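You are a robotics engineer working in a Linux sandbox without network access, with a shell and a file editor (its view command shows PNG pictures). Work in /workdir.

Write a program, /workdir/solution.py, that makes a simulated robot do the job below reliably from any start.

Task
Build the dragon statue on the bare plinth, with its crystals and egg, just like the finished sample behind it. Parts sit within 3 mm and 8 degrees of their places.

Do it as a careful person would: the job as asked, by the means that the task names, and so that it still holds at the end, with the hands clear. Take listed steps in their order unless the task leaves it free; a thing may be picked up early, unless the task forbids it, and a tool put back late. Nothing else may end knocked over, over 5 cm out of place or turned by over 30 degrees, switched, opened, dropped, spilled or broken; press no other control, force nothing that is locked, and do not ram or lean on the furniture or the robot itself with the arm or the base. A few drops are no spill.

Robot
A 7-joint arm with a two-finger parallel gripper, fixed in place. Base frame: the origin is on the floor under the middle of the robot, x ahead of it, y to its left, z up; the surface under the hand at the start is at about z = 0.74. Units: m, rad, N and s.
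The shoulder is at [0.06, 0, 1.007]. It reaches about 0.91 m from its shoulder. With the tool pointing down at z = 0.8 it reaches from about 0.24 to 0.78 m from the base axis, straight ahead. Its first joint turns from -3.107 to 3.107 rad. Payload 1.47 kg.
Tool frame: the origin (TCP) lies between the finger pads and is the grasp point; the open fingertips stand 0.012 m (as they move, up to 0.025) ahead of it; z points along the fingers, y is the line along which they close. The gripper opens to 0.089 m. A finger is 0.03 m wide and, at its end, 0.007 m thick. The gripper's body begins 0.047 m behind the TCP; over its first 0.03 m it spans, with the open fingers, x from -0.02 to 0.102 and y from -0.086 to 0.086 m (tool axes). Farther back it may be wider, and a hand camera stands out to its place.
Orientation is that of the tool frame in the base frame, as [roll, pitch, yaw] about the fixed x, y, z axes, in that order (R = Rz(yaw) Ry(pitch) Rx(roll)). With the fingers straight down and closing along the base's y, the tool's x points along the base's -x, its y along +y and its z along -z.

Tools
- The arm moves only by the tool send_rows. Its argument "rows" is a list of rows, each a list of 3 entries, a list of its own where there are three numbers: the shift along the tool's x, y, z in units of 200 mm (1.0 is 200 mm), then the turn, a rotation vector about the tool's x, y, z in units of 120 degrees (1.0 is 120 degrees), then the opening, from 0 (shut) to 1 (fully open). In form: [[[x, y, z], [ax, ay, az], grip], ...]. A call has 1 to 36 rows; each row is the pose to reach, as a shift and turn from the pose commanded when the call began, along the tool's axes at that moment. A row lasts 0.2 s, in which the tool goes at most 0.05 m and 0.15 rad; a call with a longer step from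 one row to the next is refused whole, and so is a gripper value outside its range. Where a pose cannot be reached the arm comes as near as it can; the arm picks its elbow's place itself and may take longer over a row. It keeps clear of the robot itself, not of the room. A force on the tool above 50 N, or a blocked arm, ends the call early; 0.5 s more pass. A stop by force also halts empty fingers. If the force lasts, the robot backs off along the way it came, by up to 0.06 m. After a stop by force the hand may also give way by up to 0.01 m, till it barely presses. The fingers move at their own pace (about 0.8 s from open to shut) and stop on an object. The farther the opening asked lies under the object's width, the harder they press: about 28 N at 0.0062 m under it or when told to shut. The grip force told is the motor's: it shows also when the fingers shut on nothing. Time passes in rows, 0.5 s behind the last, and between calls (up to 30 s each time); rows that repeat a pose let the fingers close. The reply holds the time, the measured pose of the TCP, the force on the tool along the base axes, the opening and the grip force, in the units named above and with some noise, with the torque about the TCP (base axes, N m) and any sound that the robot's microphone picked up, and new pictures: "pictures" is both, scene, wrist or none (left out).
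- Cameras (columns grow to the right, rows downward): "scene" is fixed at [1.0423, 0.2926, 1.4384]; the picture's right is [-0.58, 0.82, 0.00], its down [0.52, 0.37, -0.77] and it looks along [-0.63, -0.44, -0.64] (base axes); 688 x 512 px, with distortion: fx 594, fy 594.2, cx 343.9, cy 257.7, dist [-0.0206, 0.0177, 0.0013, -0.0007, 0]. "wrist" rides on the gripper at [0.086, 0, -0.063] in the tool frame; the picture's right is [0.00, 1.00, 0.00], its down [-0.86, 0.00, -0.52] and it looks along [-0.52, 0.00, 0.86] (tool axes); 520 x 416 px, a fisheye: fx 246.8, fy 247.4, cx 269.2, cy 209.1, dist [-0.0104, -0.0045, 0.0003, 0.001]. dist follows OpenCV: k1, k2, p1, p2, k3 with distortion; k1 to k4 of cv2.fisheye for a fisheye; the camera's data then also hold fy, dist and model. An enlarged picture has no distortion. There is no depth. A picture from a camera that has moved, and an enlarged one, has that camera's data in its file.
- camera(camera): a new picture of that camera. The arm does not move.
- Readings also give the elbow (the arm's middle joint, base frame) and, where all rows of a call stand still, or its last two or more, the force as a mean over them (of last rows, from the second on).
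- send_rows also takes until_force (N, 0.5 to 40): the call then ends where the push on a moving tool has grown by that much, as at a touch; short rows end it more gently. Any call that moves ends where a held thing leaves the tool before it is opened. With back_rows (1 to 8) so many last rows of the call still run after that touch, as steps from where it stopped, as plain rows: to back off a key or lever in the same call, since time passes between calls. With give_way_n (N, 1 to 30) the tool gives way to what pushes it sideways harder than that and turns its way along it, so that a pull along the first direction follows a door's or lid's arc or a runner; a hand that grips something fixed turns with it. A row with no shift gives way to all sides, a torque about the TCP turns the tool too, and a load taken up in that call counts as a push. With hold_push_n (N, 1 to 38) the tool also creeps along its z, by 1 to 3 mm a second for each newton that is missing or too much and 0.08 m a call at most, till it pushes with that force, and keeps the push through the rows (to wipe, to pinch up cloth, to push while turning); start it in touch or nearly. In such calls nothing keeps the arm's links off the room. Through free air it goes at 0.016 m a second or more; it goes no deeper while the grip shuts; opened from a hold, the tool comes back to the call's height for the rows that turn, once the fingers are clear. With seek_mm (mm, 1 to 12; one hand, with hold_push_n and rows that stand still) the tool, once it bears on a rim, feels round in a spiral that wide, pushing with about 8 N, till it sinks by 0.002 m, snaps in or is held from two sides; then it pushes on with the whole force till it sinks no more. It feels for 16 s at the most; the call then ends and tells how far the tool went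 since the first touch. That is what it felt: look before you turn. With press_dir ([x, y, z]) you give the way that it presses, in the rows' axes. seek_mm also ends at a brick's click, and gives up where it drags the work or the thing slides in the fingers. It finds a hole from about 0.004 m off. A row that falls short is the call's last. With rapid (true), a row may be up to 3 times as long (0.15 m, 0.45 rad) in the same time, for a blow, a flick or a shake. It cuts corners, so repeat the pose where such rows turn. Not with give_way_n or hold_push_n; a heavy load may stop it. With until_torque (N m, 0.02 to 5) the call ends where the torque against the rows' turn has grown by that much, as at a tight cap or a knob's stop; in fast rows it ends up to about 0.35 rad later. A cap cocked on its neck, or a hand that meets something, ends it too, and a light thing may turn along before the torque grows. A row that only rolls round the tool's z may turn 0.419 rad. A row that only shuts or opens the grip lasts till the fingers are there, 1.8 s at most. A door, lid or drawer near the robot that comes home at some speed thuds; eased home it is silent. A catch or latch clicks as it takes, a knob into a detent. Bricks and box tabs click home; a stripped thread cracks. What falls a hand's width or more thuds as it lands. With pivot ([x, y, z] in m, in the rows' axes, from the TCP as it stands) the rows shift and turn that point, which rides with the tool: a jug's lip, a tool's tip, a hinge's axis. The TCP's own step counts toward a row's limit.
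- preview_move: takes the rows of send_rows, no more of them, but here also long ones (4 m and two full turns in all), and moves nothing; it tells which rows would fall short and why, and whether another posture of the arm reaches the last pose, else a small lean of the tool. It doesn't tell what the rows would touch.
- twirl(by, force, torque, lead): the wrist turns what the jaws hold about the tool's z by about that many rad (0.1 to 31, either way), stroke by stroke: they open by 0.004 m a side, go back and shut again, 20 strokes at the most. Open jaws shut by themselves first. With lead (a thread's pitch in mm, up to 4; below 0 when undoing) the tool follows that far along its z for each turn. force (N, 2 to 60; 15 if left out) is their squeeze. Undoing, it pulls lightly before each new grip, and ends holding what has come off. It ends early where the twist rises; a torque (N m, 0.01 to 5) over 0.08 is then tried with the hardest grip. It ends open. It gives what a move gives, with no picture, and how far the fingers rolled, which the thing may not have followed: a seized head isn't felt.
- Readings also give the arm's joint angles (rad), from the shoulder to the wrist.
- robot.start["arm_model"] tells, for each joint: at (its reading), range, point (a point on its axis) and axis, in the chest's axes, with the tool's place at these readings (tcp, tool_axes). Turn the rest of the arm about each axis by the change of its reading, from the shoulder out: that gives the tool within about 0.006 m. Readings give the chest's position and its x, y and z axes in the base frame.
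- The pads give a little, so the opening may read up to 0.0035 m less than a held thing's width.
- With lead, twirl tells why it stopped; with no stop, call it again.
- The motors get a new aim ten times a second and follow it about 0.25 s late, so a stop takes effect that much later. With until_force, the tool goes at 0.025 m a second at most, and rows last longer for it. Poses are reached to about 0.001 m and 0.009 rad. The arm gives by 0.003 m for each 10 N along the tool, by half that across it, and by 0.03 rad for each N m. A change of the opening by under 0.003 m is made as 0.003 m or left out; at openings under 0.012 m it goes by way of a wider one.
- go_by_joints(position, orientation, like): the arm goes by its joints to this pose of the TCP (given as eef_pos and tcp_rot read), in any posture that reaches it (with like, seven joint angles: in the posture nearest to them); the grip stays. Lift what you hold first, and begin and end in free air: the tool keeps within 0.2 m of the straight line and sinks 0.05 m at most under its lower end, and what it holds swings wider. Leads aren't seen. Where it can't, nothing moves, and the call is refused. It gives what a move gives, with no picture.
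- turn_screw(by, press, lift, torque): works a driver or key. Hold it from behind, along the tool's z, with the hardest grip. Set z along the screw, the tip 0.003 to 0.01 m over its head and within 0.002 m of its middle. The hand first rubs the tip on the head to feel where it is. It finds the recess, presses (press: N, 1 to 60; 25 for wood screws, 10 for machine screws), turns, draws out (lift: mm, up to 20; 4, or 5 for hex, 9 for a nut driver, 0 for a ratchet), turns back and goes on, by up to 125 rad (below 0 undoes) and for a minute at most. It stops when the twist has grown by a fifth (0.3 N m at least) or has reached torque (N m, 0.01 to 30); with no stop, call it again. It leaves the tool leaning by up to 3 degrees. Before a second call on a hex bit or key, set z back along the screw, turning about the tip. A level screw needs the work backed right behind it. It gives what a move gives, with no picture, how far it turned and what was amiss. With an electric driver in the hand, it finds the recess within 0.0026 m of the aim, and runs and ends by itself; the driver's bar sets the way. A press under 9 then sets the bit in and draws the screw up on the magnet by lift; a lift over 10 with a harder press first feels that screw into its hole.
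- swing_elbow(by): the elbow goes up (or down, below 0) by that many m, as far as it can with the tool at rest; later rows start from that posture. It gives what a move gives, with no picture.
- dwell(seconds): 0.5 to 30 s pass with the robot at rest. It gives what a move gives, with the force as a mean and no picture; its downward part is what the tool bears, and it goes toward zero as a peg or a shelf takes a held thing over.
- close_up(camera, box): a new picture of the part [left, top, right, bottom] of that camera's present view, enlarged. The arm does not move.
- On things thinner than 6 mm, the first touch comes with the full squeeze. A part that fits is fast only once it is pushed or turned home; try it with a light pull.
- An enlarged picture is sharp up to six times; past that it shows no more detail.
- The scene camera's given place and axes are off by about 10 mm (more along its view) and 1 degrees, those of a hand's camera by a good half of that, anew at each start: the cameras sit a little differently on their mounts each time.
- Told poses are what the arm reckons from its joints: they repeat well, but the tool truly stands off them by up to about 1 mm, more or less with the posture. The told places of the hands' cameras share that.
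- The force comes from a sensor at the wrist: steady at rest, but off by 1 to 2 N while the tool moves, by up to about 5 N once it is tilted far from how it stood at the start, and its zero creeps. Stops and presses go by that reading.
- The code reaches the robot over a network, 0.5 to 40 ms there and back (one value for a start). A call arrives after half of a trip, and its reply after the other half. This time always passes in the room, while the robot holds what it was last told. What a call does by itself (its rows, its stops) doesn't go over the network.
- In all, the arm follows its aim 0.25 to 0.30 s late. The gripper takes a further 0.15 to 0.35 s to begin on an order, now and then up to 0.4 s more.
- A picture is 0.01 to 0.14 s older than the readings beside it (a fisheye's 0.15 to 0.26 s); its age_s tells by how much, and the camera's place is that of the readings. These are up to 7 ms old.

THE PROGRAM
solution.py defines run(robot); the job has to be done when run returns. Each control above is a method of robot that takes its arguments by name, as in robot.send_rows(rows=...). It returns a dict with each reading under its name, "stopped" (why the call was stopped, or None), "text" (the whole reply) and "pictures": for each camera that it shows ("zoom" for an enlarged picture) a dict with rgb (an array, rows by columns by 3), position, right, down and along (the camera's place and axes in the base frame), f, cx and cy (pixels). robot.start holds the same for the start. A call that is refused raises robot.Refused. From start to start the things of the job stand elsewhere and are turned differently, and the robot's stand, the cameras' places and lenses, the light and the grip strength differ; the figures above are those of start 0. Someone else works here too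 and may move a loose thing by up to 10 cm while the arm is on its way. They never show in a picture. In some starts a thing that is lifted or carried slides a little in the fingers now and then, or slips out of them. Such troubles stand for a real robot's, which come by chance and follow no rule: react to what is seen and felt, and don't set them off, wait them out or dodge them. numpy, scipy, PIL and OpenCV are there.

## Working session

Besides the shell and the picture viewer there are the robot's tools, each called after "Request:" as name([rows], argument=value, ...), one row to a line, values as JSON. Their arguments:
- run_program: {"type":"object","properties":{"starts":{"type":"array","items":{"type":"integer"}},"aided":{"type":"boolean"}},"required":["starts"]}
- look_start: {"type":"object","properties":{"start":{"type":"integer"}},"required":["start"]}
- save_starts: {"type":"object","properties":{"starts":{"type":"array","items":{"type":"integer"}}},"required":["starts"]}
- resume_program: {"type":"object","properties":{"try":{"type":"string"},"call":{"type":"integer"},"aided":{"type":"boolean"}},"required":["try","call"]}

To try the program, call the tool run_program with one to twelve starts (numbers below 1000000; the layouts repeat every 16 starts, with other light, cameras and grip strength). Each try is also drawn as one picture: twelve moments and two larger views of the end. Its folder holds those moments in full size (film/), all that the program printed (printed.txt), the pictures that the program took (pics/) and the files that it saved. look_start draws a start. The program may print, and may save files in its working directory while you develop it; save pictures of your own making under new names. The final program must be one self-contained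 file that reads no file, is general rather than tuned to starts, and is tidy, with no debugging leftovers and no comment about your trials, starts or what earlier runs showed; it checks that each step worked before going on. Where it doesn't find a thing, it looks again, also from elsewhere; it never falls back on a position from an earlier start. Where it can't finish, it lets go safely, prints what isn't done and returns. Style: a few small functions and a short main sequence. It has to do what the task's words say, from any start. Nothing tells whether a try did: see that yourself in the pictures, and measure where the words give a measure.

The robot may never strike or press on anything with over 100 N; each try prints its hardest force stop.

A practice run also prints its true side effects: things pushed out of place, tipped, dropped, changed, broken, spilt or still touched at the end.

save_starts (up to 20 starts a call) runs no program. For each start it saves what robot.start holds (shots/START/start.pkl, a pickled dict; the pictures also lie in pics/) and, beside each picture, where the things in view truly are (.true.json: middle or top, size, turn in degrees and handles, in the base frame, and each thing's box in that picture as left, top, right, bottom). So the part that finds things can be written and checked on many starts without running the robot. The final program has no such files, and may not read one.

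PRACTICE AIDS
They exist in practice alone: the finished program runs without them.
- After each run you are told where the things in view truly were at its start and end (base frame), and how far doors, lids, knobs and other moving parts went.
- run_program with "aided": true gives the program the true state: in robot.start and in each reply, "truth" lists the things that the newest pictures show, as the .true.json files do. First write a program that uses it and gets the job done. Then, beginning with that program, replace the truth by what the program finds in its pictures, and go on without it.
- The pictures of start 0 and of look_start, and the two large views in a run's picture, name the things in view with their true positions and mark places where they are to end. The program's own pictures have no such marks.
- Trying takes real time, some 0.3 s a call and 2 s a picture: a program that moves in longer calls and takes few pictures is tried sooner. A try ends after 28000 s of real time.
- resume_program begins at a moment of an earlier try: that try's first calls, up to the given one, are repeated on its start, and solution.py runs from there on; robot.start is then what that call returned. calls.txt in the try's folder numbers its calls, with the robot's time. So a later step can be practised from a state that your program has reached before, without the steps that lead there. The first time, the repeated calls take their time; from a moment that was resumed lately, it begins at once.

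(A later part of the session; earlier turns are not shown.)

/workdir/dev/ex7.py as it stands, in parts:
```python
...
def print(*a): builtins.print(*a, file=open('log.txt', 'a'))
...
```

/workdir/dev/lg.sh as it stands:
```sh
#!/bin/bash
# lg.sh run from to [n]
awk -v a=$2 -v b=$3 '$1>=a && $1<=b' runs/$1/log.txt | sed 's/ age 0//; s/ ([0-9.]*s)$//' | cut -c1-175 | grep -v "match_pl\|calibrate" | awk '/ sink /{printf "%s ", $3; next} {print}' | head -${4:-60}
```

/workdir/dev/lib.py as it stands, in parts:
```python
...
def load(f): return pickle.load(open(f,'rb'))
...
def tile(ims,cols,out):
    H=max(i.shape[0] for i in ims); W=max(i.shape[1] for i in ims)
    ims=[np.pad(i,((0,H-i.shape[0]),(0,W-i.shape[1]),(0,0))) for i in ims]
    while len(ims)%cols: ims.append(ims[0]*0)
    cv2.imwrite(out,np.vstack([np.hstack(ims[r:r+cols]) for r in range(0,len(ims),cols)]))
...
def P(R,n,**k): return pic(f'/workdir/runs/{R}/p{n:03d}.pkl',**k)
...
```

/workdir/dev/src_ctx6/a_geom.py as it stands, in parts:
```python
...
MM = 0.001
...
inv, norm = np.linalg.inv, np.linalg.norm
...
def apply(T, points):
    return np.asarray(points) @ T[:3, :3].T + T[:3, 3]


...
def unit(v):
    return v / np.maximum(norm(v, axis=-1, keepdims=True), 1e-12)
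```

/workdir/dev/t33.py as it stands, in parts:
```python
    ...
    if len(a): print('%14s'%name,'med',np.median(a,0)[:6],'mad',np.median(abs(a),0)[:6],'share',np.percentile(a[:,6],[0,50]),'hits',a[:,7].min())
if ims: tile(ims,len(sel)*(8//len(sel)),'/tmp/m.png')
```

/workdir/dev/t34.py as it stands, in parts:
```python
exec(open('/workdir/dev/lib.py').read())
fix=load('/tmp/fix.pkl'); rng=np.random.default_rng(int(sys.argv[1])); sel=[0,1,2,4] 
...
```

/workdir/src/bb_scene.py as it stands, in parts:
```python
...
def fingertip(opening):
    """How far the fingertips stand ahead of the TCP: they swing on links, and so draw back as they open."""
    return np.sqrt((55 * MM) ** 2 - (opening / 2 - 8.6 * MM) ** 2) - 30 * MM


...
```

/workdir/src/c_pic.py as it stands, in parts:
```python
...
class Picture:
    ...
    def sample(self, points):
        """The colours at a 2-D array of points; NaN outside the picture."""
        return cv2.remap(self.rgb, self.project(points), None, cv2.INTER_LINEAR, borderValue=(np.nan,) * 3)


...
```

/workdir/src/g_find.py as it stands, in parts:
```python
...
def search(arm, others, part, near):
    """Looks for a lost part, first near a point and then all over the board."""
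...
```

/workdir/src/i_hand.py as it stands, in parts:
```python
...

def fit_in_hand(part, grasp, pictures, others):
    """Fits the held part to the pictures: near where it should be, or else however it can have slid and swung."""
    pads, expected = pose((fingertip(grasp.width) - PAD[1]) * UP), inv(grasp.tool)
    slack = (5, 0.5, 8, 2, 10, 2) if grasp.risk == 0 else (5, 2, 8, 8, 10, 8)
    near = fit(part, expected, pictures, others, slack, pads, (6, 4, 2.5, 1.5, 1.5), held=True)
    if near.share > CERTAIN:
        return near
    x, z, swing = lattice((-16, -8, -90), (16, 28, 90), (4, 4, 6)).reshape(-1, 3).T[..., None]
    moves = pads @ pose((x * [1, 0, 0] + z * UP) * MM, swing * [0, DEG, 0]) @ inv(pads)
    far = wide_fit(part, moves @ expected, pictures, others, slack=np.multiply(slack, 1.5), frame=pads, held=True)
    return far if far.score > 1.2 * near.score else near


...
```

Request:
run_program(starts=[62,63,64,65,66,67,68,69], aided=true)

```text
start 62: the program ran to its end; ended at 1211 s after 762 calls; force stops 0; side effects: none; picture: runs/022_start62/film.png
truly, at the start (base frame, m): dragon body middle [0.585, 0.062, 0.803], turned -90.0 degrees; dragon tail middle [0.583, -0.319, 0.793], turned -90.0 degrees; tall crystal middle [0.58, -0.43, 0.799], turned -90.0 degrees; short crystal middle [0.68, 0.15, 0.788], turned -90.0 degrees; dragon egg middle [0.58, 0.155, 0.785], turned -90.0 degrees; right dragon wing middle [0.762, -0.346, 0.817], turned -90.0 degrees; left dragon wing middle [0.763, 0.084, 0.817], turned -90.0 degrees; dragon neck middle [0.678, -0.41, 0.792], turned 0.0 degrees; dragon head middle [0.67, 0.046, 0.79], turned -90.0 degrees
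truly, at the end (base frame, m): dragon body middle [0.7, -0.138, 0.813], turned -90.0 degrees; dragon tail middle [0.684, -0.216, 0.803], turned -90.0 degrees; tall crystal middle [0.728, -0.062, 0.809], turned -90.0 degrees; short crystal middle [0.652, -0.062, 0.798], turned -90.0 degrees; dragon egg middle [0.644, -0.128, 0.795], turned -90.0 degrees; right dragon wing middle [0.736, -0.184, 0.899], turned -90.0 degrees; left dragon wing middle [0.664, -0.184, 0.899], turned -90.0 degrees; dragon neck middle [0.7, -0.117, 0.876], turned -89.0 degrees; dragon head middle [0.699, -0.105, 0.924], turned -90.0 degrees; bare dragon plinth middle [0.69, -0.14, 0.77], turned -90.0 degrees; figurine board middle [0.67, -0.14, 0.764], turned -90.0 degrees; sample dragon statue middle [0.949, -0.069, 0.841], turned -105.0 degrees
truly, parts that move: reel deck play button slides from 0 (shut) to 2 (open) mm: -0 at the start, -0 to -0 on the way, -0 at the end; reel deck stop button slides from 0 (shut) to 2 (open) mm: -0 at the start, -0 to -0 on the way, -0 at the end; reel deck wind button slides from 0 (shut) to 2 (open) mm: -0 at the start, -0 to -0 on the way, -0 at the end; reel deck zero button slides from 0 (shut) to 2 (open) mm: -0 at the start, -0 to -0 on the way, -0 at the end; reel deck rewind button slides from 0 (shut) to 2 (open) mm: -0 at the start, -0 to -0 on the way, -0 at the end
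Not in place: neck

start 63: the program ran to its end; ended at 1178 s after 782 calls; force stops 0; side effects: none; picture: runs/022_start63/film.png
truly, at the start (base frame, m): dragon body middle [0.435, 0.012, 0.803], turned -90.0 degrees; dragon tail middle [0.433, -0.369, 0.793], turned -90.0 degrees; tall crystal middle [0.43, -0.48, 0.799], turned -90.0 degrees; short crystal middle [0.53, 0.1, 0.788], turned -90.0 degrees; dragon egg middle [0.43, 0.105, 0.785], turned -90.0 degrees; right dragon wing middle [0.611, -0.396, 0.817], turned -90.0 degrees; left dragon wing middle [0.613, 0.034, 0.817], turned -90.0 degrees; dragon neck middle [0.528, -0.46, 0.792], turned 0.0 degrees; dragon head middle [0.52, -0.004, 0.79], turned -90.0 degrees; bare dragon plinth middle [0.54, -0.19, 0.77], turned -90.0 degrees; figurine board middle [0.52, -0.19, 0.764], turned -90.0 degrees; red patch plug middle [0.602, 0.214, 0.747], turned 180.0 degrees
truly, at the end (base frame, m): dragon body middle [0.55, -0.188, 0.813], turned -90.0 degrees; dragon tail middle [0.534, -0.265, 0.803], turned -90.0 degrees; tall crystal middle [0.578, -0.113, 0.809], turned -91.0 degrees; short crystal middle [0.502, -0.113, 0.798], turned -90.0 degrees; dragon egg middle [0.494, -0.179, 0.795], turned -90.0 degrees; right dragon wing middle [0.586, -0.235, 0.899], turned -91.0 degrees; left dragon wing middle [0.513, -0.234, 0.899], turned -90.0 degrees; dragon neck middle [0.55, -0.168, 0.876], turned -89.0 degrees; dragon head middle [0.55, -0.156, 0.924], turned -90.0 degrees; bare dragon plinth middle [0.54, -0.19, 0.77], turned -90.0 degrees; figurine board middle [0.52, -0.19, 0.764], turned -90.0 degrees; sample dragon statue middle [0.782, 0.028, 0.841], turned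 -95.0 degrees
The statue is built.

start 64: the program ran to its end; ended at 1045 s after 649 calls; force stops 0; side effects: none; picture: runs/022_start64/film.png
truly, at the start (base frame, m): dragon body middle [0.535, 0.062, 0.803], turned -90.0 degrees; dragon tail middle [0.533, -0.319, 0.793], turned -90.0 degrees; tall crystal middle [0.53, -0.43, 0.799], turned -90.0 degrees; short crystal middle [0.63, 0.15, 0.788], turned -90.0 degrees; dragon egg middle [0.53, 0.155, 0.785], turned -90.0 degrees; right dragon wing middle [0.711, -0.346, 0.817], turned -90.0 degrees; left dragon wing middle [0.714, 0.084, 0.817], turned -90.0 degrees; dragon neck middle [0.628, -0.41, 0.792], turned 0.0 degrees; dragon head middle [0.62, 0.045, 0.79], turned -90.0 degrees; bare dragon plinth middle [0.64, -0.14, 0.77], turned -90.0 degrees; figurine board middle [0.62, -0.14, 0.764], turned -90.0 degrees
truly, at the end (base frame, m): dragon body middle [0.65, -0.138, 0.813], turned -90.0 degrees; dragon tail middle [0.634, -0.215, 0.803], turned -89.0 degrees; tall crystal middle [0.678, -0.063, 0.809], turned -90.0 degrees; short crystal middle [0.602, -0.063, 0.798], turned -90.0 degrees; dragon egg middle [0.594, -0.129, 0.795], turned -90.0 degrees; right dragon wing middle [0.686, -0.184, 0.899], turned -90.0 degrees; left dragon wing middle [0.614, -0.185, 0.899], turned -90.0 degrees; dragon neck middle [0.65, -0.118, 0.876], turned -90.0 degrees; dragon head middle [0.65, -0.106, 0.924], turned -89.0 degrees; bare dragon plinth middle [0.64, -0.14, 0.77], turned -90.0 degrees; figurine board middle [0.62, -0.14, 0.764], turned -90.0 degrees
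truly, parts that move: reel deck zero button slides from 0 (shut) to 2 (open) mm: -0 at the start, -0 to -0 on the way, -0 at the end; reel deck stop button slides from 0 (shut) to 2 (open) mm: -0 at the start, -0 to -0 on the way, -0 at the end; reel deck play button slides from 0 (shut) to 2 (open) mm: -0 at the start, -0 to -0 on the way, -0 at the end; reel deck wind button slides from 0 (shut) to 2 (open) mm: -0 at the start, -0 to -0 on the way, -0 at the end; reel deck rewind button slides from 0 (shut) to 2 (open) mm: -0 at the start, -0 to -0 on the way, -0 at the end
The statue is built.

start 65: the program ran to its end; ended at 1009 s after 630 calls; force stops 0; side effects: none; picture: runs/022_start65/film.png
truly, at the start (base frame, m): dragon body middle [0.485, 0.012, 0.803], turned -90.0 degrees; dragon tail middle [0.483, -0.369, 0.793], turned -90.0 degrees; tall crystal middle [0.48, -0.48, 0.799], turned -90.0 degrees; short crystal middle [0.58, 0.1, 0.788], turned -90.0 degrees; dragon egg middle [0.48, 0.105, 0.785], turned -90.0 degrees; right dragon wing middle [0.661, -0.396, 0.817], turned -90.0 degrees; left dragon wing middle [0.663, 0.034, 0.817], turned -90.0 degrees; dragon neck middle [0.578, -0.46, 0.792], turned 0.0 degrees; dragon head middle [0.57, -0.005, 0.79], turned -90.0 degrees; bare dragon plinth middle [0.59, -0.19, 0.77], turned -90.0 degrees; figurine board middle [0.57, -0.19, 0.764], turned -90.0 degrees
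truly, at the end (base frame, m): dragon body middle [0.6, -0.188, 0.813], turned -90.0 degrees; dragon tail middle [0.583, -0.265, 0.803], turned -90.0 degrees; tall crystal middle [0.628, -0.113, 0.809], turned -90.0 degrees; short crystal middle [0.552, -0.112, 0.798], turned -90.0 degrees; dragon egg middle [0.544, -0.178, 0.795], turned -90.0 degrees; right dragon wing middle [0.636, -0.234, 0.899], turned -90.0 degrees; left dragon wing middle [0.563, -0.234, 0.899], turned -90.0 degrees; dragon neck middle [0.599, -0.167, 0.876], turned -90.0 degrees; dragon head middle [0.6, -0.156, 0.924], turned -93.0 degrees; bare dragon plinth middle [0.59, -0.19, 0.77], turned -90.0 degrees; figurine board middle [0.57, -0.19, 0.764], turned -90.0 degrees
truly, parts that move: reel deck stop button slides from 0 (shut) to 2 (open) mm: -0 at the start, -0 to -0 on the way, -0 at the end; reel deck play button slides from 0 (shut) to 2 (open) mm: -0 at the start, -0 to -0 on the way, -0 at the end; reel deck wind button slides from 0 (shut) to 2 (open) mm: -0 at the start, -0 to -0 on the way, -0 at the end
The statue is built.

start 66: the program ran to its end; ended at 1089 s after 690 calls; force stops 0; side effects: none; picture: runs/022_start66/film.png
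truly, at the start (base frame, m): dragon body middle [0.535, 0.012, 0.803], turned -90.0 degrees; dragon tail middle [0.533, -0.369, 0.793], turned -90.0 degrees; tall crystal middle [0.53, -0.48, 0.799], turned -90.0 degrees; short crystal middle [0.63, 0.1, 0.788], turned -90.0 degrees; dragon egg middle [0.53, 0.105, 0.785], turned -90.0 degrees; right dragon wing middle [0.712, -0.396, 0.817], turned -90.0 degrees; left dragon wing middle [0.713, 0.034, 0.817], turned -90.0 degrees; dragon neck middle [0.628, -0.46, 0.792], turned 0.0 degrees; dragon head middle [0.62, -0.004, 0.79], turned -90.0 degrees; figurine board middle [0.62, -0.19, 0.764], turned -90.0 degrees; bare dragon plinth middle [0.64, -0.19, 0.77], turned -90.0 degrees
truly, at the end (base frame, m): dragon body middle [0.65, -0.189, 0.813], turned -90.0 degrees; dragon tail middle [0.633, -0.266, 0.803], turned -90.0 degrees; tall crystal middle [0.678, -0.113, 0.809], turned -91.0 degrees; short crystal middle [0.603, -0.113, 0.798], turned -91.0 degrees; dragon egg middle [0.595, -0.179, 0.795], turned -90.0 degrees; right dragon wing middle [0.686, -0.235, 0.899], turned -90.0 degrees; left dragon wing middle [0.614, -0.235, 0.899], turned -90.0 degrees; dragon neck middle [0.65, -0.168, 0.876], turned -90.0 degrees; dragon head middle [0.65, -0.157, 0.924], turned -87.0 degrees; bare dragon plinth middle [0.64, -0.191, 0.77], turned -90.0 degrees; figurine board middle [0.62, -0.19, 0.764], turned -90.0 degrees
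truly, parts that move: reel deck zero button slides from 0 (shut) to 2 (open) mm: -0 at the start, -0 to -0 on the way, -0 at the end; reel deck stop button slides from 0 (shut) to 2 (open) mm: -0 at the start, -0 to -0 on the way, -0 at the end
The statue is built.

start 67: the program ran to its end; ended at 1143 s after 729 calls; force stops 0; side effects: none; picture: runs/022_start67/film.png
truly, at the start (base frame, m): dragon body middle [0.485, 0.112, 0.803], turned -90.0 degrees; dragon tail middle [0.483, -0.269, 0.793], turned -90.0 degrees; tall crystal middle [0.48, -0.38, 0.799], turned -90.0 degrees; short crystal middle [0.58, 0.2, 0.788], turned -90.0 degrees; dragon egg middle [0.48, 0.205, 0.785], turned -90.0 degrees; right dragon wing middle [0.661, -0.296, 0.817], turned -90.0 degrees; left dragon wing middle [0.664, 0.134, 0.817], turned -90.0 degrees; dragon neck middle [0.578, -0.36, 0.792], turned 0.0 degrees; dragon head middle [0.57, 0.095, 0.79], turned -90.0 degrees; bare dragon plinth middle [0.59, -0.09, 0.77], turned -90.0 degrees; figurine board middle [0.57, -0.09, 0.764], turned -90.0 degrees; blue patch plug middle [0.652, -0.494, 0.747], turned 0.0 degrees
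truly, at the end (base frame, m): dragon body middle [0.601, -0.087, 0.813], turned -91.0 degrees; dragon tail middle [0.584, -0.165, 0.803], turned -90.0 degrees; tall crystal middle [0.628, -0.012, 0.809], turned -90.0 degrees; short crystal middle [0.553, -0.012, 0.798], turned -90.0 degrees; dragon egg middle [0.545, -0.078, 0.795], turned -90.0 degrees; right dragon wing middle [0.636, -0.134, 0.899], turned -91.0 degrees; left dragon wing middle [0.564, -0.133, 0.899], turned -91.0 degrees; dragon neck middle [0.601, -0.067, 0.876], turned -91.0 degrees; dragon head middle [0.601, -0.055, 0.924], turned -89.0 degrees; bare dragon plinth middle [0.59, -0.09, 0.77], turned -90.0 degrees; figurine board middle [0.57, -0.09, 0.764], turned -90.0 degrees
truly, parts that move: reel deck zero button slides from 0 (shut) to 2 (open) mm: -0 at the start, -0 to -0 on the way, -0 at the end; reel deck stop button slides from 0 (shut) to 2 (open) mm: -0 at the start, -0 to -0 on the way, -0 at the end; reel deck play button slides from 0 (shut) to 2 (open) mm: -0 at the start, -0 to -0 on the way, -0 at the end; reel deck wind button slides from 0 (shut) to 2 (open) mm: -0 at the start, -0 to -0 on the way, -0 at the end; reel deck rewind button slides from 0 (shut) to 2 (open) mm: -0 at the start, -0 to -0 on the way, -0 at the end
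The statue is built.

start 68: the program ran to its end; ended at 1049 s after 643 calls; force stops 0; side effects: none; picture: runs/022_start68/film.png
truly, at the start (base frame, m): dragon body middle [0.435, 0.062, 0.803], turned -90.0 degrees; dragon tail middle [0.433, -0.319, 0.793], turned -90.0 degrees; tall crystal middle [0.43, -0.43, 0.799], turned -90.0 degrees; short crystal middle [0.53, 0.15, 0.788], turned -90.0 degrees; dragon egg middle [0.43, 0.155, 0.785], turned -90.0 degrees; right dragon wing middle [0.611, -0.346, 0.817], turned -90.0 degrees; left dragon wing middle [0.614, 0.084, 0.817], turned -90.0 degrees; dragon neck middle [0.528, -0.41, 0.792], turned 0.0 degrees; dragon head middle [0.52, 0.046, 0.79], turned -90.0 degrees; reel deck play button middle [0.424, 0.525, 0.894], slid to -0.0 (shut 0.0, open 0.002); reel deck wind button middle [0.382, 0.525, 0.894], slid to -0.0 (shut 0.0, open 0.002); reel deck stop button middle [0.466, 0.525, 0.894], slid to -0.0 (shut 0.0, open 0.002); reel deck rewind button middle [0.34, 0.525, 0.894], slid to -0.0 (shut 0.0, open 0.002); reel deck zero button middle [0.508, 0.525, 0.894], slid to -0.0 (shut 0.0, open 0.002); red patch plug middle [0.602, 0.264, 0.747], turned 180.0 degrees; red patch lead middle [0.645, 0.37, 0.743]
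truly, at the end (base frame, m): dragon body middle [0.551, -0.138, 0.813], turned -90.0 degrees; dragon tail middle [0.534, -0.216, 0.803], turned -90.0 degrees; tall crystal middle [0.579, -0.062, 0.809], turned -91.0 degrees; short crystal middle [0.503, -0.062, 0.798], turned -90.0 degrees; dragon egg middle [0.495, -0.128, 0.795], turned -90.0 degrees; right dragon wing middle [0.587, -0.184, 0.899], turned -90.0 degrees; left dragon wing middle [0.514, -0.184, 0.898], turned -90.0 degrees; dragon neck middle [0.551, -0.117, 0.876], turned -90.0 degrees; dragon head middle [0.552, -0.106, 0.924], turned -89.0 degrees; bare dragon plinth middle [0.541, -0.14, 0.77], turned -90.0 degrees; figurine board middle [0.52, -0.14, 0.764], turned -90.0 degrees; sample dragon statue middle [0.786, -0.042, 0.841], turned -84.0 degrees
truly, parts that move: reel deck play button slides from 0 (shut) to 2 (open) mm: -0 at the start, -0 to -0 on the way, -0 at the end; reel deck wind button slides from 0 (shut) to 2 (open) mm: -0 at the start, -0 to -0 on the way, -0 at the end; reel deck stop button slides from 0 (shut) to 2 (open) mm: -0 at the start, -0 to -0 on the way, -0 at the end; reel deck rewind button slides from 0 (shut) to 2 (open) mm: -0 at the start, -0 to -0 on the way, -0 at the end; reel deck zero button slides from 0 (shut) to 2 (open) mm: -0 at the start, -0 to -0 on the way, -0 at the end
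The statue is built.

start 69: the program ran to its end; ended at 1051 s after 641 calls; force stops 0; side effects: none; picture: runs/022_start69/film.png
truly, at the start (base frame, m): dragon body middle [0.535, 0.012, 0.803], turned -90.0 degrees; dragon tail middle [0.533, -0.369, 0.793], turned -90.0 degrees; tall crystal middle [0.53, -0.48, 0.799], turned -90.0 degrees; short crystal middle [0.63, 0.1, 0.788], turned -90.0 degrees; dragon egg middle [0.53, 0.105, 0.785], turned -90.0 degrees; right dragon wing middle [0.711, -0.396, 0.817], turned -90.0 degrees; left dragon wing middle [0.713, 0.034, 0.817], turned -90.0 degrees; dragon neck middle [0.628, -0.46, 0.792], turned 0.0 degrees; dragon head middle [0.62, -0.005, 0.79], turned -90.0 degrees; bare dragon plinth middle [0.64, -0.19, 0.77], turned -90.0 degrees; figurine board middle [0.62, -0.19, 0.764], turned -90.0 degrees; red patch plug middle [0.702, 0.214, 0.747], turned 180.0 degrees
truly, at the end (base frame, m): dragon body middle [0.651, -0.188, 0.813], turned -90.0 degrees; dragon tail middle [0.634, -0.267, 0.803], turned -90.0 degrees; tall crystal middle [0.679, -0.112, 0.809], turned -90.0 degrees; short crystal middle [0.603, -0.112, 0.798], turned -90.0 degrees; dragon egg middle [0.595, -0.178, 0.795], turned -90.0 degrees; right dragon wing middle [0.687, -0.234, 0.899], turned -90.0 degrees; left dragon wing middle [0.615, -0.234, 0.899], turned -90.0 degrees; dragon neck middle [0.651, -0.167, 0.876], turned -91.0 degrees; dragon head middle [0.652, -0.156, 0.924], turned -91.0 degrees; bare dragon plinth middle [0.64, -0.19, 0.77], turned -90.0 degrees; figurine board middle [0.62, -0.19, 0.764], turned -90.0 degrees
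truly, parts that move: reel deck zero button slides from 0 (shut) to 2 (open) mm: -0 at the start, -0 to -0 on the way, -0 at the end; reel deck stop button slides from 0 (shut) to 2 (open) mm: -0 at the start, -0 to -0 on the way, -0 at the end; reel deck play button slides from 0 (shut) to 2 (open) mm: -0 at the start, -0 to -0 on the way, -0 at the end; reel deck wind button slides from 0 (shut) to 2 (open) mm: -0 at the start, -0 to -0 on the way, -0 at the end; reel deck rewind button slides from 0 (shut) to 2 (open) mm: -0 at the start, -0 to -0 on the way, -0 at the end
The statue is built.
```

```bash
cd /workdir; cp -r src dev/src_run022; for s in 62 63 64 65 66 67 68 69; do echo "== $s"; grep -E "SHORT|REFUSED|STOP|SOUND|GONE|False|follow_pl|identify|NONE|Trace|INSPECT" runs/022_start$s/log.txt | cut -c1-150 | head -8; grep fit_in_hand runs/022_start$s/log.txt | awk '{printf "%s(%s) ", $3, $4}'; echo; done; grep -A12 "inspect tail" runs/022_start62/log.txt | grep -i "neck" | cut -c1-190; tail -8 runs/022_start62/log.txt | cut -c1-190
```

```text
== 62
1113.3 INSPECT ['neck']
1131.7   seated False [-4.2 -1.5 -1.5] [-1.7  3.1  1.3] call 704
1160.1 INSPECT ['neck']
1178.2   seated False [-4.7 -3.1 -2.3] [-4.   3.4  1.8] call 737
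1207.6 INSPECT ['neck']
0.92(396) 0.86(92) 0.84(96) 0.93(177) 0.62(440) 0.89(687) 0.90(194) 0.93(616) 0.90(599) 0.86(129) 
== 63
 757.3 plug_in False (0.1s)
1174.2 INSPECT []
0.89(250) 0.80(57) 0.77(37) 0.90(146) 0.91(547) 0.91(164) 0.94(160) 0.97(482) 0.93(506) 0.89(106) 
== 64
 327.4       REFUSED go_by_joints {'position': [0.57, 0.05, 1.07], 'like': [0.1, 0.2, 0.0, 1.7, 0.0, 1.24, 2.19], 'orientation': [-3.14, 0.44, -2.09]}
 724.6 follow_plinth moved [-0.1 -0.3 -0.1] 0.0 (1.6s)
1042.0 INSPECT []
0.87(250) 0.88(93) 0.90(86) 0.93(163) 0.92(620) 0.92(199) 0.94(595) 0.95(563) 0.90(131) 
== 65
1005.1 INSPECT []
0.85(275) 0.80(43) 0.85(61) 0.89(135) 0.91(579) 0.94(167) 0.90(529) 0.94(493) 0.92(119) 
== 66
 762.7 follow_plinth moved [ 0.1 -0.6 -0.1] -0.0 (1.5s)
1085.2 INSPECT []
0.90(295) 0.85(81) 0.88(84) 0.87(140) 0.93(627) 0.91(164) 0.93(561) 0.94(539) 0.87(139) 
== 67
 826.4 plug_in False (0.2s)
1139.0 INSPECT []
0.87(303) 0.87(71) 0.86(100) 0.89(161) 0.86(503) 0.89(191) 0.93(524) 0.93(613) 0.94(557) 0.90(123) 
== 68
1044.8 INSPECT []
0.87(368) 0.90(95) 0.88(99) 0.85(153) 0.83(572) 0.94(203) 0.93(505) 0.85(502) 0.92(156) 
== 69
1047.0 INSPECT []
0.87(429) 0.86(91) 0.85(92) 0.86(164) 0.88(572) 0.94(197) 0.90(622) 0.85(481) 0.85(131) 
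1113.3       inspect neck 0.90 [ 700.5 -119.8  857.3] yaw 78 tilt 2.6 | err [ 0.5  0.4 -0.6] true yaw -89.0 tilt 0 age 0 off [-2.3  0.1 -0.1]
1113.3 INSPECT ['neck']
1113.3 ==== neck call 695
1131.7 locate neck 0.67 [ 702.2 -121.8  856. ] yaw 91 tilt 3.5 | err [ 1.6 -1.1 -2.1] true yaw -89.0 tilt 0 age 0 p144 (0.5s)
1160.1 INSPECT ['neck']
1160.1 ==== neck call 728
1178.2 locate neck 0.80 [ 703.8 -122.2  855.2] yaw 91 tilt 5.2 | err [ 2.4 -1.5 -3. ] true yaw -89.0 tilt 0 age 0 p155 (1.3s)
1207.6 INSPECT ['neck']
1207.6       inspect short crystal 0.83 [653.  -60.  783.2] yaw 88 tilt 1.3 | err [ 1.3  2.  -0.9] true yaw -90.0 tilt 0 age 0 off [ 0.3 -0.  -0.2]
1207.6       inspect tall crystal 0.92 [730.2 -61.2 783.5] yaw 89 tilt 1.1 | err [ 1.8  1.  -0.5] true yaw -90.0 tilt 0 age 0 off [-0.6 -1.2  0.1]
1207.6       inspect body 0.77 [ 700.6 -137.1  782.9] yaw 90 tilt 1.8 | err [ 0.7  2.1 -0.6] true yaw -90.0 tilt 0 age 0 off [ 1.5 -0.1 -0.5]
1207.6       inspect right wing 0.87 [ 713.4 -144.1  858.3] yaw 90 tilt 4.1 | err [ 0.9  0.7 -1.1] true yaw -90.0 tilt 5 age 0 off [-0.6 -0.9  0.9]
1207.6       inspect left wing 0.91 [ 688.  -143.7  858.5] yaw 90 tilt 4.6 | err [-0.4  1.1 -1.3] true yaw -90.0 tilt 5 age 0 off [-0.2  0.5  1.1]
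1207.6       inspect head 0.92 [ 699.9 -110.   907.6] yaw 89 tilt 0.9 | err [ 0.9  0.1 -0.2] true yaw -90.0 tilt 0 age 0 off [-0.5  0.8  0.1]
1207.6 INSPECT ['neck']
1211.2 END
```

```bash
cd /workdir && grep -h fit_in_hand runs/022_start6*/log.txt | python3 -c "
import sys,re,numpy as np
for l in sys.stdin:
    m=re.search(r'tip \[(.*?)\] turn \[(.*?)\]',l); a=np.array(m[1].split(),float); b=np.array(m[2].split(),float)
    if np.linalg.norm(a)>2.2 or np.linalg.norm(b)>3: print(l[:175].strip())
"; grep -c " sink " runs/022_start6*/log.txt | tr '\n' ' '; grep -h "inspect " runs/022_start6*/log.txt | awk '{n=$3; s=$4; if ($4=="crystal"||$4=="wing") {n=$3 $4; s=$5}; a[n]=a[n] " " s} END {for (k in a) print k, a[k]}'
```

```text
632.7 fit_in_hand 0.62 440 tip [-0.5  0.1  3.4] turn [ 3.4  0.9 -2. ] open 47.9 [ 689.  -229.5  875.6] yaw 163 tilt 5.8 | err [-0.3 -0.5  3. ] true yaw -15.0 tilt 11 age 0 k5
659.9 fit_in_hand 0.89 687 tip [-1.2  1.5  7.5] turn [-1.4 -0.6 -3.8] open 47.9 [651.3 -22.7 951.4] yaw 108 tilt 1.6 | err [ 0.5  1.1 -1.2] true yaw -72.0 tilt 2 age 0 k6 (0.
755.5 fit_in_hand 0.90 194 tip [-0.1  0.1  2.4] turn [-0.1 -0.7 -0.8] open 21.6 [648.  -19.6 873.6] yaw 136 tilt 10.2 | err [ 0.2  0.6 -1.1] true yaw -41.0 tilt 10 age 0 k7 (
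282.7 fit_in_hand 0.80 57 tip [ 0.1 -0.8 -2.1] turn [ 1.4 -1.2 -0. ] open 25.6 [ 587.6 -180.8  839.7] yaw -22 tilt 29.1 | err [ 0.5 -0.5  1.8] true yaw 159.0 tilt 33 age 0 k2
381.5 fit_in_hand 0.77 37 tip [-1.7 -0.6 -5.4] turn [0.9 0.4 0.1] open 18.4 [ 585.1 -182.2  843.1] yaw 134 tilt 28.6 | err [-0.6 -0.7 -0.7] true yaw -46.0 tilt 28 age 0 k3 (0
775.6 fit_in_hand 0.94 160 tip [ 0.6 -0.   2.6] turn [ 0.2  0.6 -0.5] open 21.3 [ 664.2 -213.4  797.8] yaw -22 tilt 28.5 | err [-0.1 -0.1  0.8] true yaw 163.0 tilt 30 age 0 k
886.8 fit_in_hand 0.97 482 tip [-1.8 -0.9 -1.7] turn [ 1.  -0.2 -0.9] open 12.0 [ 662.2 -135.   847.2] yaw -177 tilt 28.2 | err [ 0.4  0.4 -0.1] true yaw 3.0 tilt 28 age 0 k8
750.3 fit_in_hand 0.90 529 tip [ 0.3 -1.1 -2.1] turn [ 1.4 -0.6 -1.9] open 12.0 [ 596.  -371.6  810.3] yaw 160 tilt 28.1 | err [ 0.9 -0.3  1.2] true yaw -20.0 tilt 28 age 0 k
690.2 fit_in_hand 0.91 164 tip [-0.5 -1.  -1.9] turn [ 1.3 -1.7  0.2] open 21.5 [ 687.  -257.5  884.7] yaw 128 tilt 35.0 | err [-0.9 -0.3  2.5] true yaw -52.0 tilt 35 age 0 k
924.9 fit_in_hand 0.94 539 tip [ 0.4 -1.1  0.3] turn [0.2 0.2 3.4] open 11.9 [635.  -62.7 895. ] yaw -3 tilt 25.9 | err [-0.4  1.4  0.3] true yaw 177.0 tilt 27 age 0 k8 (0.3s
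293.4 fit_in_hand 0.87 71 tip [-0.2 -1.9 -0.9] turn [ 3.2 -0.6  0. ] open 25.6 [594.3 -37.5 838.8] yaw -16 tilt 31.2 | err [-0.1 -0.4 -0.3] true yaw 164.0 tilt 33 age 0 k2 (0
846.6 fit_in_hand 0.93 613 tip [-5.2 -0.2 -0.2] turn [-0.  -5.7  2. ] open 12.0 [696.3 -68.2 849.6] yaw 169 tilt 25.7 | err [-0.1 -1.  -2.1] true yaw -11.0 tilt 26 age 0 k8 (
945.1 fit_in_hand 0.94 557 tip [ 2.  -0.9  0.1] turn [0.9 3.3 1.5] open 12.0 [ 638.6 -280.9  883.3] yaw -27 tilt 17.9 | err [-1.3  0.2 -1.6] true yaw 153.0 tilt 18 age 0 k9 (
195.6 fit_in_hand 0.87 368 tip [-0.2  1.8  1.5] turn [-3.4  0.9 -0.8] open 20.1 [ 597.4 -138.4  852.9] yaw -173 tilt 10.6 | err [ 1.  -0.2 -1.5] true yaw 7.0 tilt 10 age 0 k1
397.5 fit_in_hand 0.88 99 tip [-1.4  0.1  2.4] turn [-0.1  0.2  0.2] open 18.3 [549.5 -60.6 833.4] yaw 138 tilt 14.5 | err [ 1.   0.3 -2.1] true yaw -41.0 tilt 14 age 0 k3 (0
498.8 fit_in_hand 0.85 153 tip [-1.3  0.4  1.9] turn [-0.5 -0.4  0.3] open 18.3 [551.5 -19.6 833.1] yaw 61 tilt 13.1 | err [ 0.8  0.8 -1.5] true yaw -118.0 tilt 13 age 0 k4 (
194.2 fit_in_hand 0.87 429 tip [0.5 1.3 0.6] turn [-3.2 -0.2 -0.5] open 20.0 [ 651.1 -202.5  853.9] yaw -180 tilt 26.5 | err [ 0.1 -0.6 -0.4] true yaw 0.0 tilt 26 age 0 k1 (0
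288.6 fit_in_hand 0.86 91 tip [ 0.7 -1.8 -0.5] turn [3.2 1.  0. ] open 25.5 [ 642.  -200.9  836.2] yaw -16 tilt 22.1 | err [ 0.1  0.4 -0. ] true yaw 164.0 tilt 21 age 0 k2 (0
runs/022_start62/log.txt:14 runs/022_start63/log.txt:22 runs/022_start64/log.txt:9 runs/022_start65/log.txt:9 runs/022_start66/log.txt:11 runs/022_start67/log.txt:16 runs/022_start68/log.txt:9 runs/022_start69/log.txt:9 leftwing  0.89 0.91 0.91 0.92 0.92 0.90 0.90 0.87 0.82 0.86
tail  0.86 0.81 0.80 0.86 0.86 0.84 0.85 0.84 0.85 0.80
body  0.75 0.75 0.77 0.77 0.79 0.75 0.79 0.77 0.72 0.69
rightwing  0.87 0.89 0.87 0.83 0.90 0.82 0.78 0.90 0.84 0.85
tallcrystal  0.86 0.91 0.92 0.78 0.75 0.80 0.72 0.74 0.78 0.80
shortcrystal  0.79 0.86 0.83 0.84 0.62 0.81 0.49 0.74 0.74 0.73
egg  0.78 0.75 0.76 0.81 0.85 0.81 0.80 0.76 0.80 0.64
neck  0.90 0.83 0.78 0.80 0.76 0.72 0.67 0.76
head  0.91 0.91 0.92 0.89 0.93 0.88 0.82 0.91 0.80 0.85
```

```bash
cd /workdir && dev/lg.sh 022_start63 680 830; echo; dev/lg.sh 022_start67 735 890; grep -h "REFUSED" runs/022_start64/log.txt | cut -c150-500; grep -h " seated " runs/022_start6*/log.txt | python3 -c "
import sys,re,numpy as np
A=[]
for l in sys.stdin:
    m=re.findall(r'\[(.*?)\]',l); A.append(np.array((m[0]+' '+m[1]).split(),float))
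A=np.array(A); print(np.percentile(A,[0,5,50,95,100],axis=0).round(1))"; grep -h "locate neck" runs/022_start6*/log.txt | cut -c1-130 | awk 'NR%2==0' | head -10
```

```text
 681.8 locate body 0.91 [ 549.9 -191.2  783.9] yaw 90 tilt 0.2 | err [-0.  -1.1  0.3] true yaw -90.0 tilt 0 p84
 681.8   seated True [-0.4  0.3  0.3] [ 0.2 -0.1  0.4] call 457
 681.8 ==== neck call 457
 696.0 locate neck 0.85 [ 531.9 -460.4  774.4] yaw -178 tilt 1.9 | err [ 0.6 -0.5  0.4] true yaw 0.0 tilt 0 p87
 696.0 plan goal cost 0.0 rise 0 lean 0 roll -1.9 width 21.6 risk 0.0 ()  | pick lean 0 roll 2.4 of 58
 712.7 pick True opening 21.7 of 21.6 call 474
 732.2 fit_in_hand 0.91 164 tip [ 1.7 -0.  -1.1] turn [0.1 1.8 0.2] open 21.7 [ 665.6 -174.3  841.5] yaw -19 tilt 28.6 | err [-0.1  0.3  0.6] true yaw 162.0 tilt 28 k6
 732.2 plan goal cost 0.0 rise 0 lean 1 roll -1.9 width 21.7 risk 0.0 [] 
15.4 17.7  757.3 plug_in False
 775.6 fit_in_hand 0.94 160 tip [ 0.6 -0.   2.6] turn [ 0.2  0.6 -0.5] open 21.3 [ 664.2 -213.4  797.8] yaw -22 tilt 28.5 | err [-0.1 -0.1  0.8] true yaw 163.0 tilt 30 k7
 775.6 plan goal cost 0.0 rise 0 lean 1 roll -1.9 width 21.3 risk 0.0 ['goal'] 
7.2  819.1 plug_in True

 745.0 pick True opening 12.0 of 11.5 call 458
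 765.2 fit_in_hand 0.93 524 tip [-0.2  0.4  0.1] turn [-0.6 -0.3  1. ] open 12.0 [700. -70. 848.] yaw -180 tilt 26.9 | err [ 0.4  0.1 -1.8] true yaw 0.0 tilt 27 k7
 765.2 plan goal cost 0.0 rise 0 lean 0 roll 0.8 width 12.0 risk 0.0 [] 
12.5 12.5 12.7 12.5 12.7  826.4 plug_in False
 846.6 fit_in_hand 0.93 613 tip [-5.2 -0.2 -0.2] turn [-0.  -5.7  2. ] open 12.0 [696.3 -68.2 849.6] yaw 169 tilt 25.7 | err [-0.1 -1.  -2.1] true yaw -11.0 tilt 26 k8
 846.6 plan goal cost 0.0 rise 0 lean 6 roll 0.8 width 12.0 risk 0.0 ['goal'] 
-0.5  870.0 plug_in True
} q [1.335, 0.265, -1.904, 1.901, 0.688, 1.19, 1.843] it found no way there; nothing moved
[[-4.7 -3.1 -2.3 -4.  -3.7 -3. ]
 [-2.1 -1.5 -0.2 -2.9 -3.5 -1.4]
 [-0.2 -0.2  0.5 -0.  -0.1 -0. ]
 [ 0.5  1.   1.2  2.8  1.9  1.6]
 [ 0.6  2.2  1.4  3.3  3.4  4. ]]
 796.9 locate neck 0.90 [ 700.9 -119.5  858.2] yaw 90 tilt 2.1 | err [0.6 0.8 0.2] true yaw -87.0 tilt 0 age 0 p100 (0.4s)
1178.2 locate neck 0.80 [ 703.8 -122.2  855.2] yaw 91 tilt 5.2 | err [ 2.4 -1.5 -3. ] true yaw -89.0 tilt 0 age 0 p155 (1.3s)
 838.1 locate neck 0.73 [ 551.2 -171.6  858.1] yaw 91 tilt 2.5 | err [ 1.5 -1.4  0.1] true yaw -87.0 tilt 0 age 0 p100 (0.4s)
 694.4 locate neck 0.79 [ 647.6 -122.1  857.6] yaw 92 tilt 3.0 | err [-0.7 -1.8 -0.4] true yaw -90.0 tilt 0 age 0 p95 (0.5s)
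 698.2 locate neck 0.89 [ 598.4 -170.3  858.6] yaw 89 tilt 1.2 | err [-0.6 -0.2  0.7] true yaw -90.0 tilt 0 age 0 p95 (0.5s)
 735.0 locate neck 0.83 [ 650.  -173.6  860.1] yaw 90 tilt 1.9 | err [ 0.1 -2.3  2.1] true yaw -91.0 tilt 0 age 0 p95 (0.4s)
 714.6 locate neck 0.83 [601.6 -70.3 857.8] yaw 91 tilt 0.5 | err [ 0.5 -0.5 -0.2] true yaw -90.0 tilt 0 age 0 p95 (0.5s)
 730.7 locate neck 0.93 [ 551.9 -119.6  858.2] yaw 93 tilt 1.3 | err [1.1 0.3 0.3] true yaw -90.0 tilt 0 age 0 p95 (0.5s)
 721.2 locate neck 0.76 [ 651.2 -170.9  858.2] yaw 89 tilt 1.4 | err [0.2 0.3 0.2] true yaw -91.0 tilt 0 age 0 p95 (0.5s)
```

```bash
cd /workdir && grep -l "identify tall" runs/020*/log.txt; f=$(grep -l "identify tall" runs/020*/log.txt | head -1); n=$(grep -n "identify tall" $f | head -1 | cut -d: -f1); sed -n "$((n-6)),$((n+22))p" $f | grep -v "match_pl\|calibrate\|follow_pl" | sed 's/ age 0//; s/ ([0-9.]*s)$//' | cut -c1-170; grep -n "DROP\|drop" runs/0[01]*/log.txt runs/021*/log.txt | head -10 | cut -c1-200; grep -h "SOUND\|STOP" runs/0*/log.txt | cut -c8-140 | sort | uniq -c | sort -rn | head
```

```text
runs/020_start50/log.txt
 391.9 plan goal cost 0.0 rise 0 lean 19 roll 1.4 width 18.2 risk 0.0 []
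 397.2 see_in_hand moved [0.3 0.2 0.7] [ 0.2 -0.2  0. ] share 0.36 open 18.2 [ 676.7 -113.1  832.8] yaw 90 tilt 0.4 | err [ -1.1  -4.2 -11.2] true yaw -90.0 tilt 19 p53
 397.2 plan goal cost 0.0 rise 0 lean 19 roll 1.4 width 18.2 risk 0.0 []
 411.8 sink 0.7
 415.4 plug_in True
 433.0 locate tall crystal 0.14 [ 674.4 -112.9  794.3] yaw 92 tilt 9.9 | err [ -6.3 -86.3  54. ] true yaw 148.0 tilt 88 p56
 478.1 identify tall crystal 0.74 [697.5  -6.1 764. ] yaw -99 tilt 87.7 | err [-0.9 -1.1 -0. ] true yaw 148.0 tilt 88 p68
 512.8 plan stand cost 0.0 rise 0 lean 54 roll 2.1 width 20.8 risk 4.8 () | pick lean 36 roll -1.4 of 10864
 527.3       STOP send_rows stopped in row 1: the held thing left the tool; the commanded pose is now the measured one
 528.4 pick False opening 0.0 of 20.8
 548.7 locate tall crystal 0.83 [689.   -1.6 764. ] yaw -65 tilt 88.2 | err [-1.5 -1.3 -0.2] true yaw 155.0 tilt 88 p78
 578.7 plan stand cost 0.0 rise 0 lean 55 roll 2.2 width 20.0 risk 5.9 () | pick lean 36 roll -1.6 of 10824
 596.6 pick False opening 0.0 of 20.0
 617.3 locate tall crystal 0.84 [673.2  10.3 764.5] yaw -34 tilt 89.0 | err [-1.1 -1.6 -0.1] true yaw 177.0 tilt 88 p88
 644.8 plan stand cost 0.0 rise 0 lean 47 roll 2.2 width 20.7 risk 5.5 () | pick lean 45 roll -1.9 of 11128
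 661.9 pick False opening 0.0 of 20.7
 681.4 locate tall crystal 0.00 [673.2  10.3 764.5] yaw -34 tilt 89.0 | err [-64.1  23.4  -0.1] true yaw 173.0 tilt 88 p98
 729.9 identify tall crystal 0.76 [738.3 -14.5 763.5] yaw -7 tilt 88.6 | err [-0.9 -1.3 -0.9] true yaw 173.0 tilt 88 p110
      1       STOP send_rows stopped in row 8: the held thing left the tool; the commanded pose is now the measured one
      1       STOP send_rows stopped in row 4: the held thing left the tool; the commanded pose is now the measured one
      1       STOP send_rows stopped in row 1: the held thing left the tool; the commanded pose is now the measured one
```

```bash
cd /workdir && cat > /tmp/a.py <<'E'
exec(open('/workdir/dev/lib.py').read())
c=[]
for s in (62,64,65,67,68,69):
    R=f'022_start{s}'
    for f in sorted(glob.glob(f'runs/{R}/k*_hand.pkl'))[1:4]:
        k=load(f)
        for n in k['pictures']:
            p=P(R,n); e=unit(apply(inv(p.tcp),p.eye)); c.append((abs(e[1]),R,n,k['part'],p.rgb.mean()))
c.sort(reverse=True); ims=[]
for a,R,n,name,b in c[:6]:
    p=P(R,n); sg=np.sign(apply(inv(p.tcp),p.eye)[1])
    T=p.tcp
    A,B=np.meshgrid(np.arange(-30,30,1/7),np.arange(-25,40,1/7))
    im=np.nan_to_num(p.sample(apply(T,np.stack([A,0*A+sg*(p.opening/2/MM+4),B],-1)*MM))); im=(255*(np.clip(im,0,255)/255)**.45).astype(np.uint8)[...,::-1].copy()
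    tip=fingertip(p.opening)/MM
    cv2.rectangle(im,(15*7,int((tip-37+25)*7)),(45*7,int((tip+25)*7)),(0,255,0),1); cv2.putText(im,'%.2f %s'%(a,name),(5,15),0,.5,(255,255,255))
    ims.append(im)
tile(ims,3,'/tmp/m.png')
E
python3 /tmp/a.py
```

```text
(no output)
```

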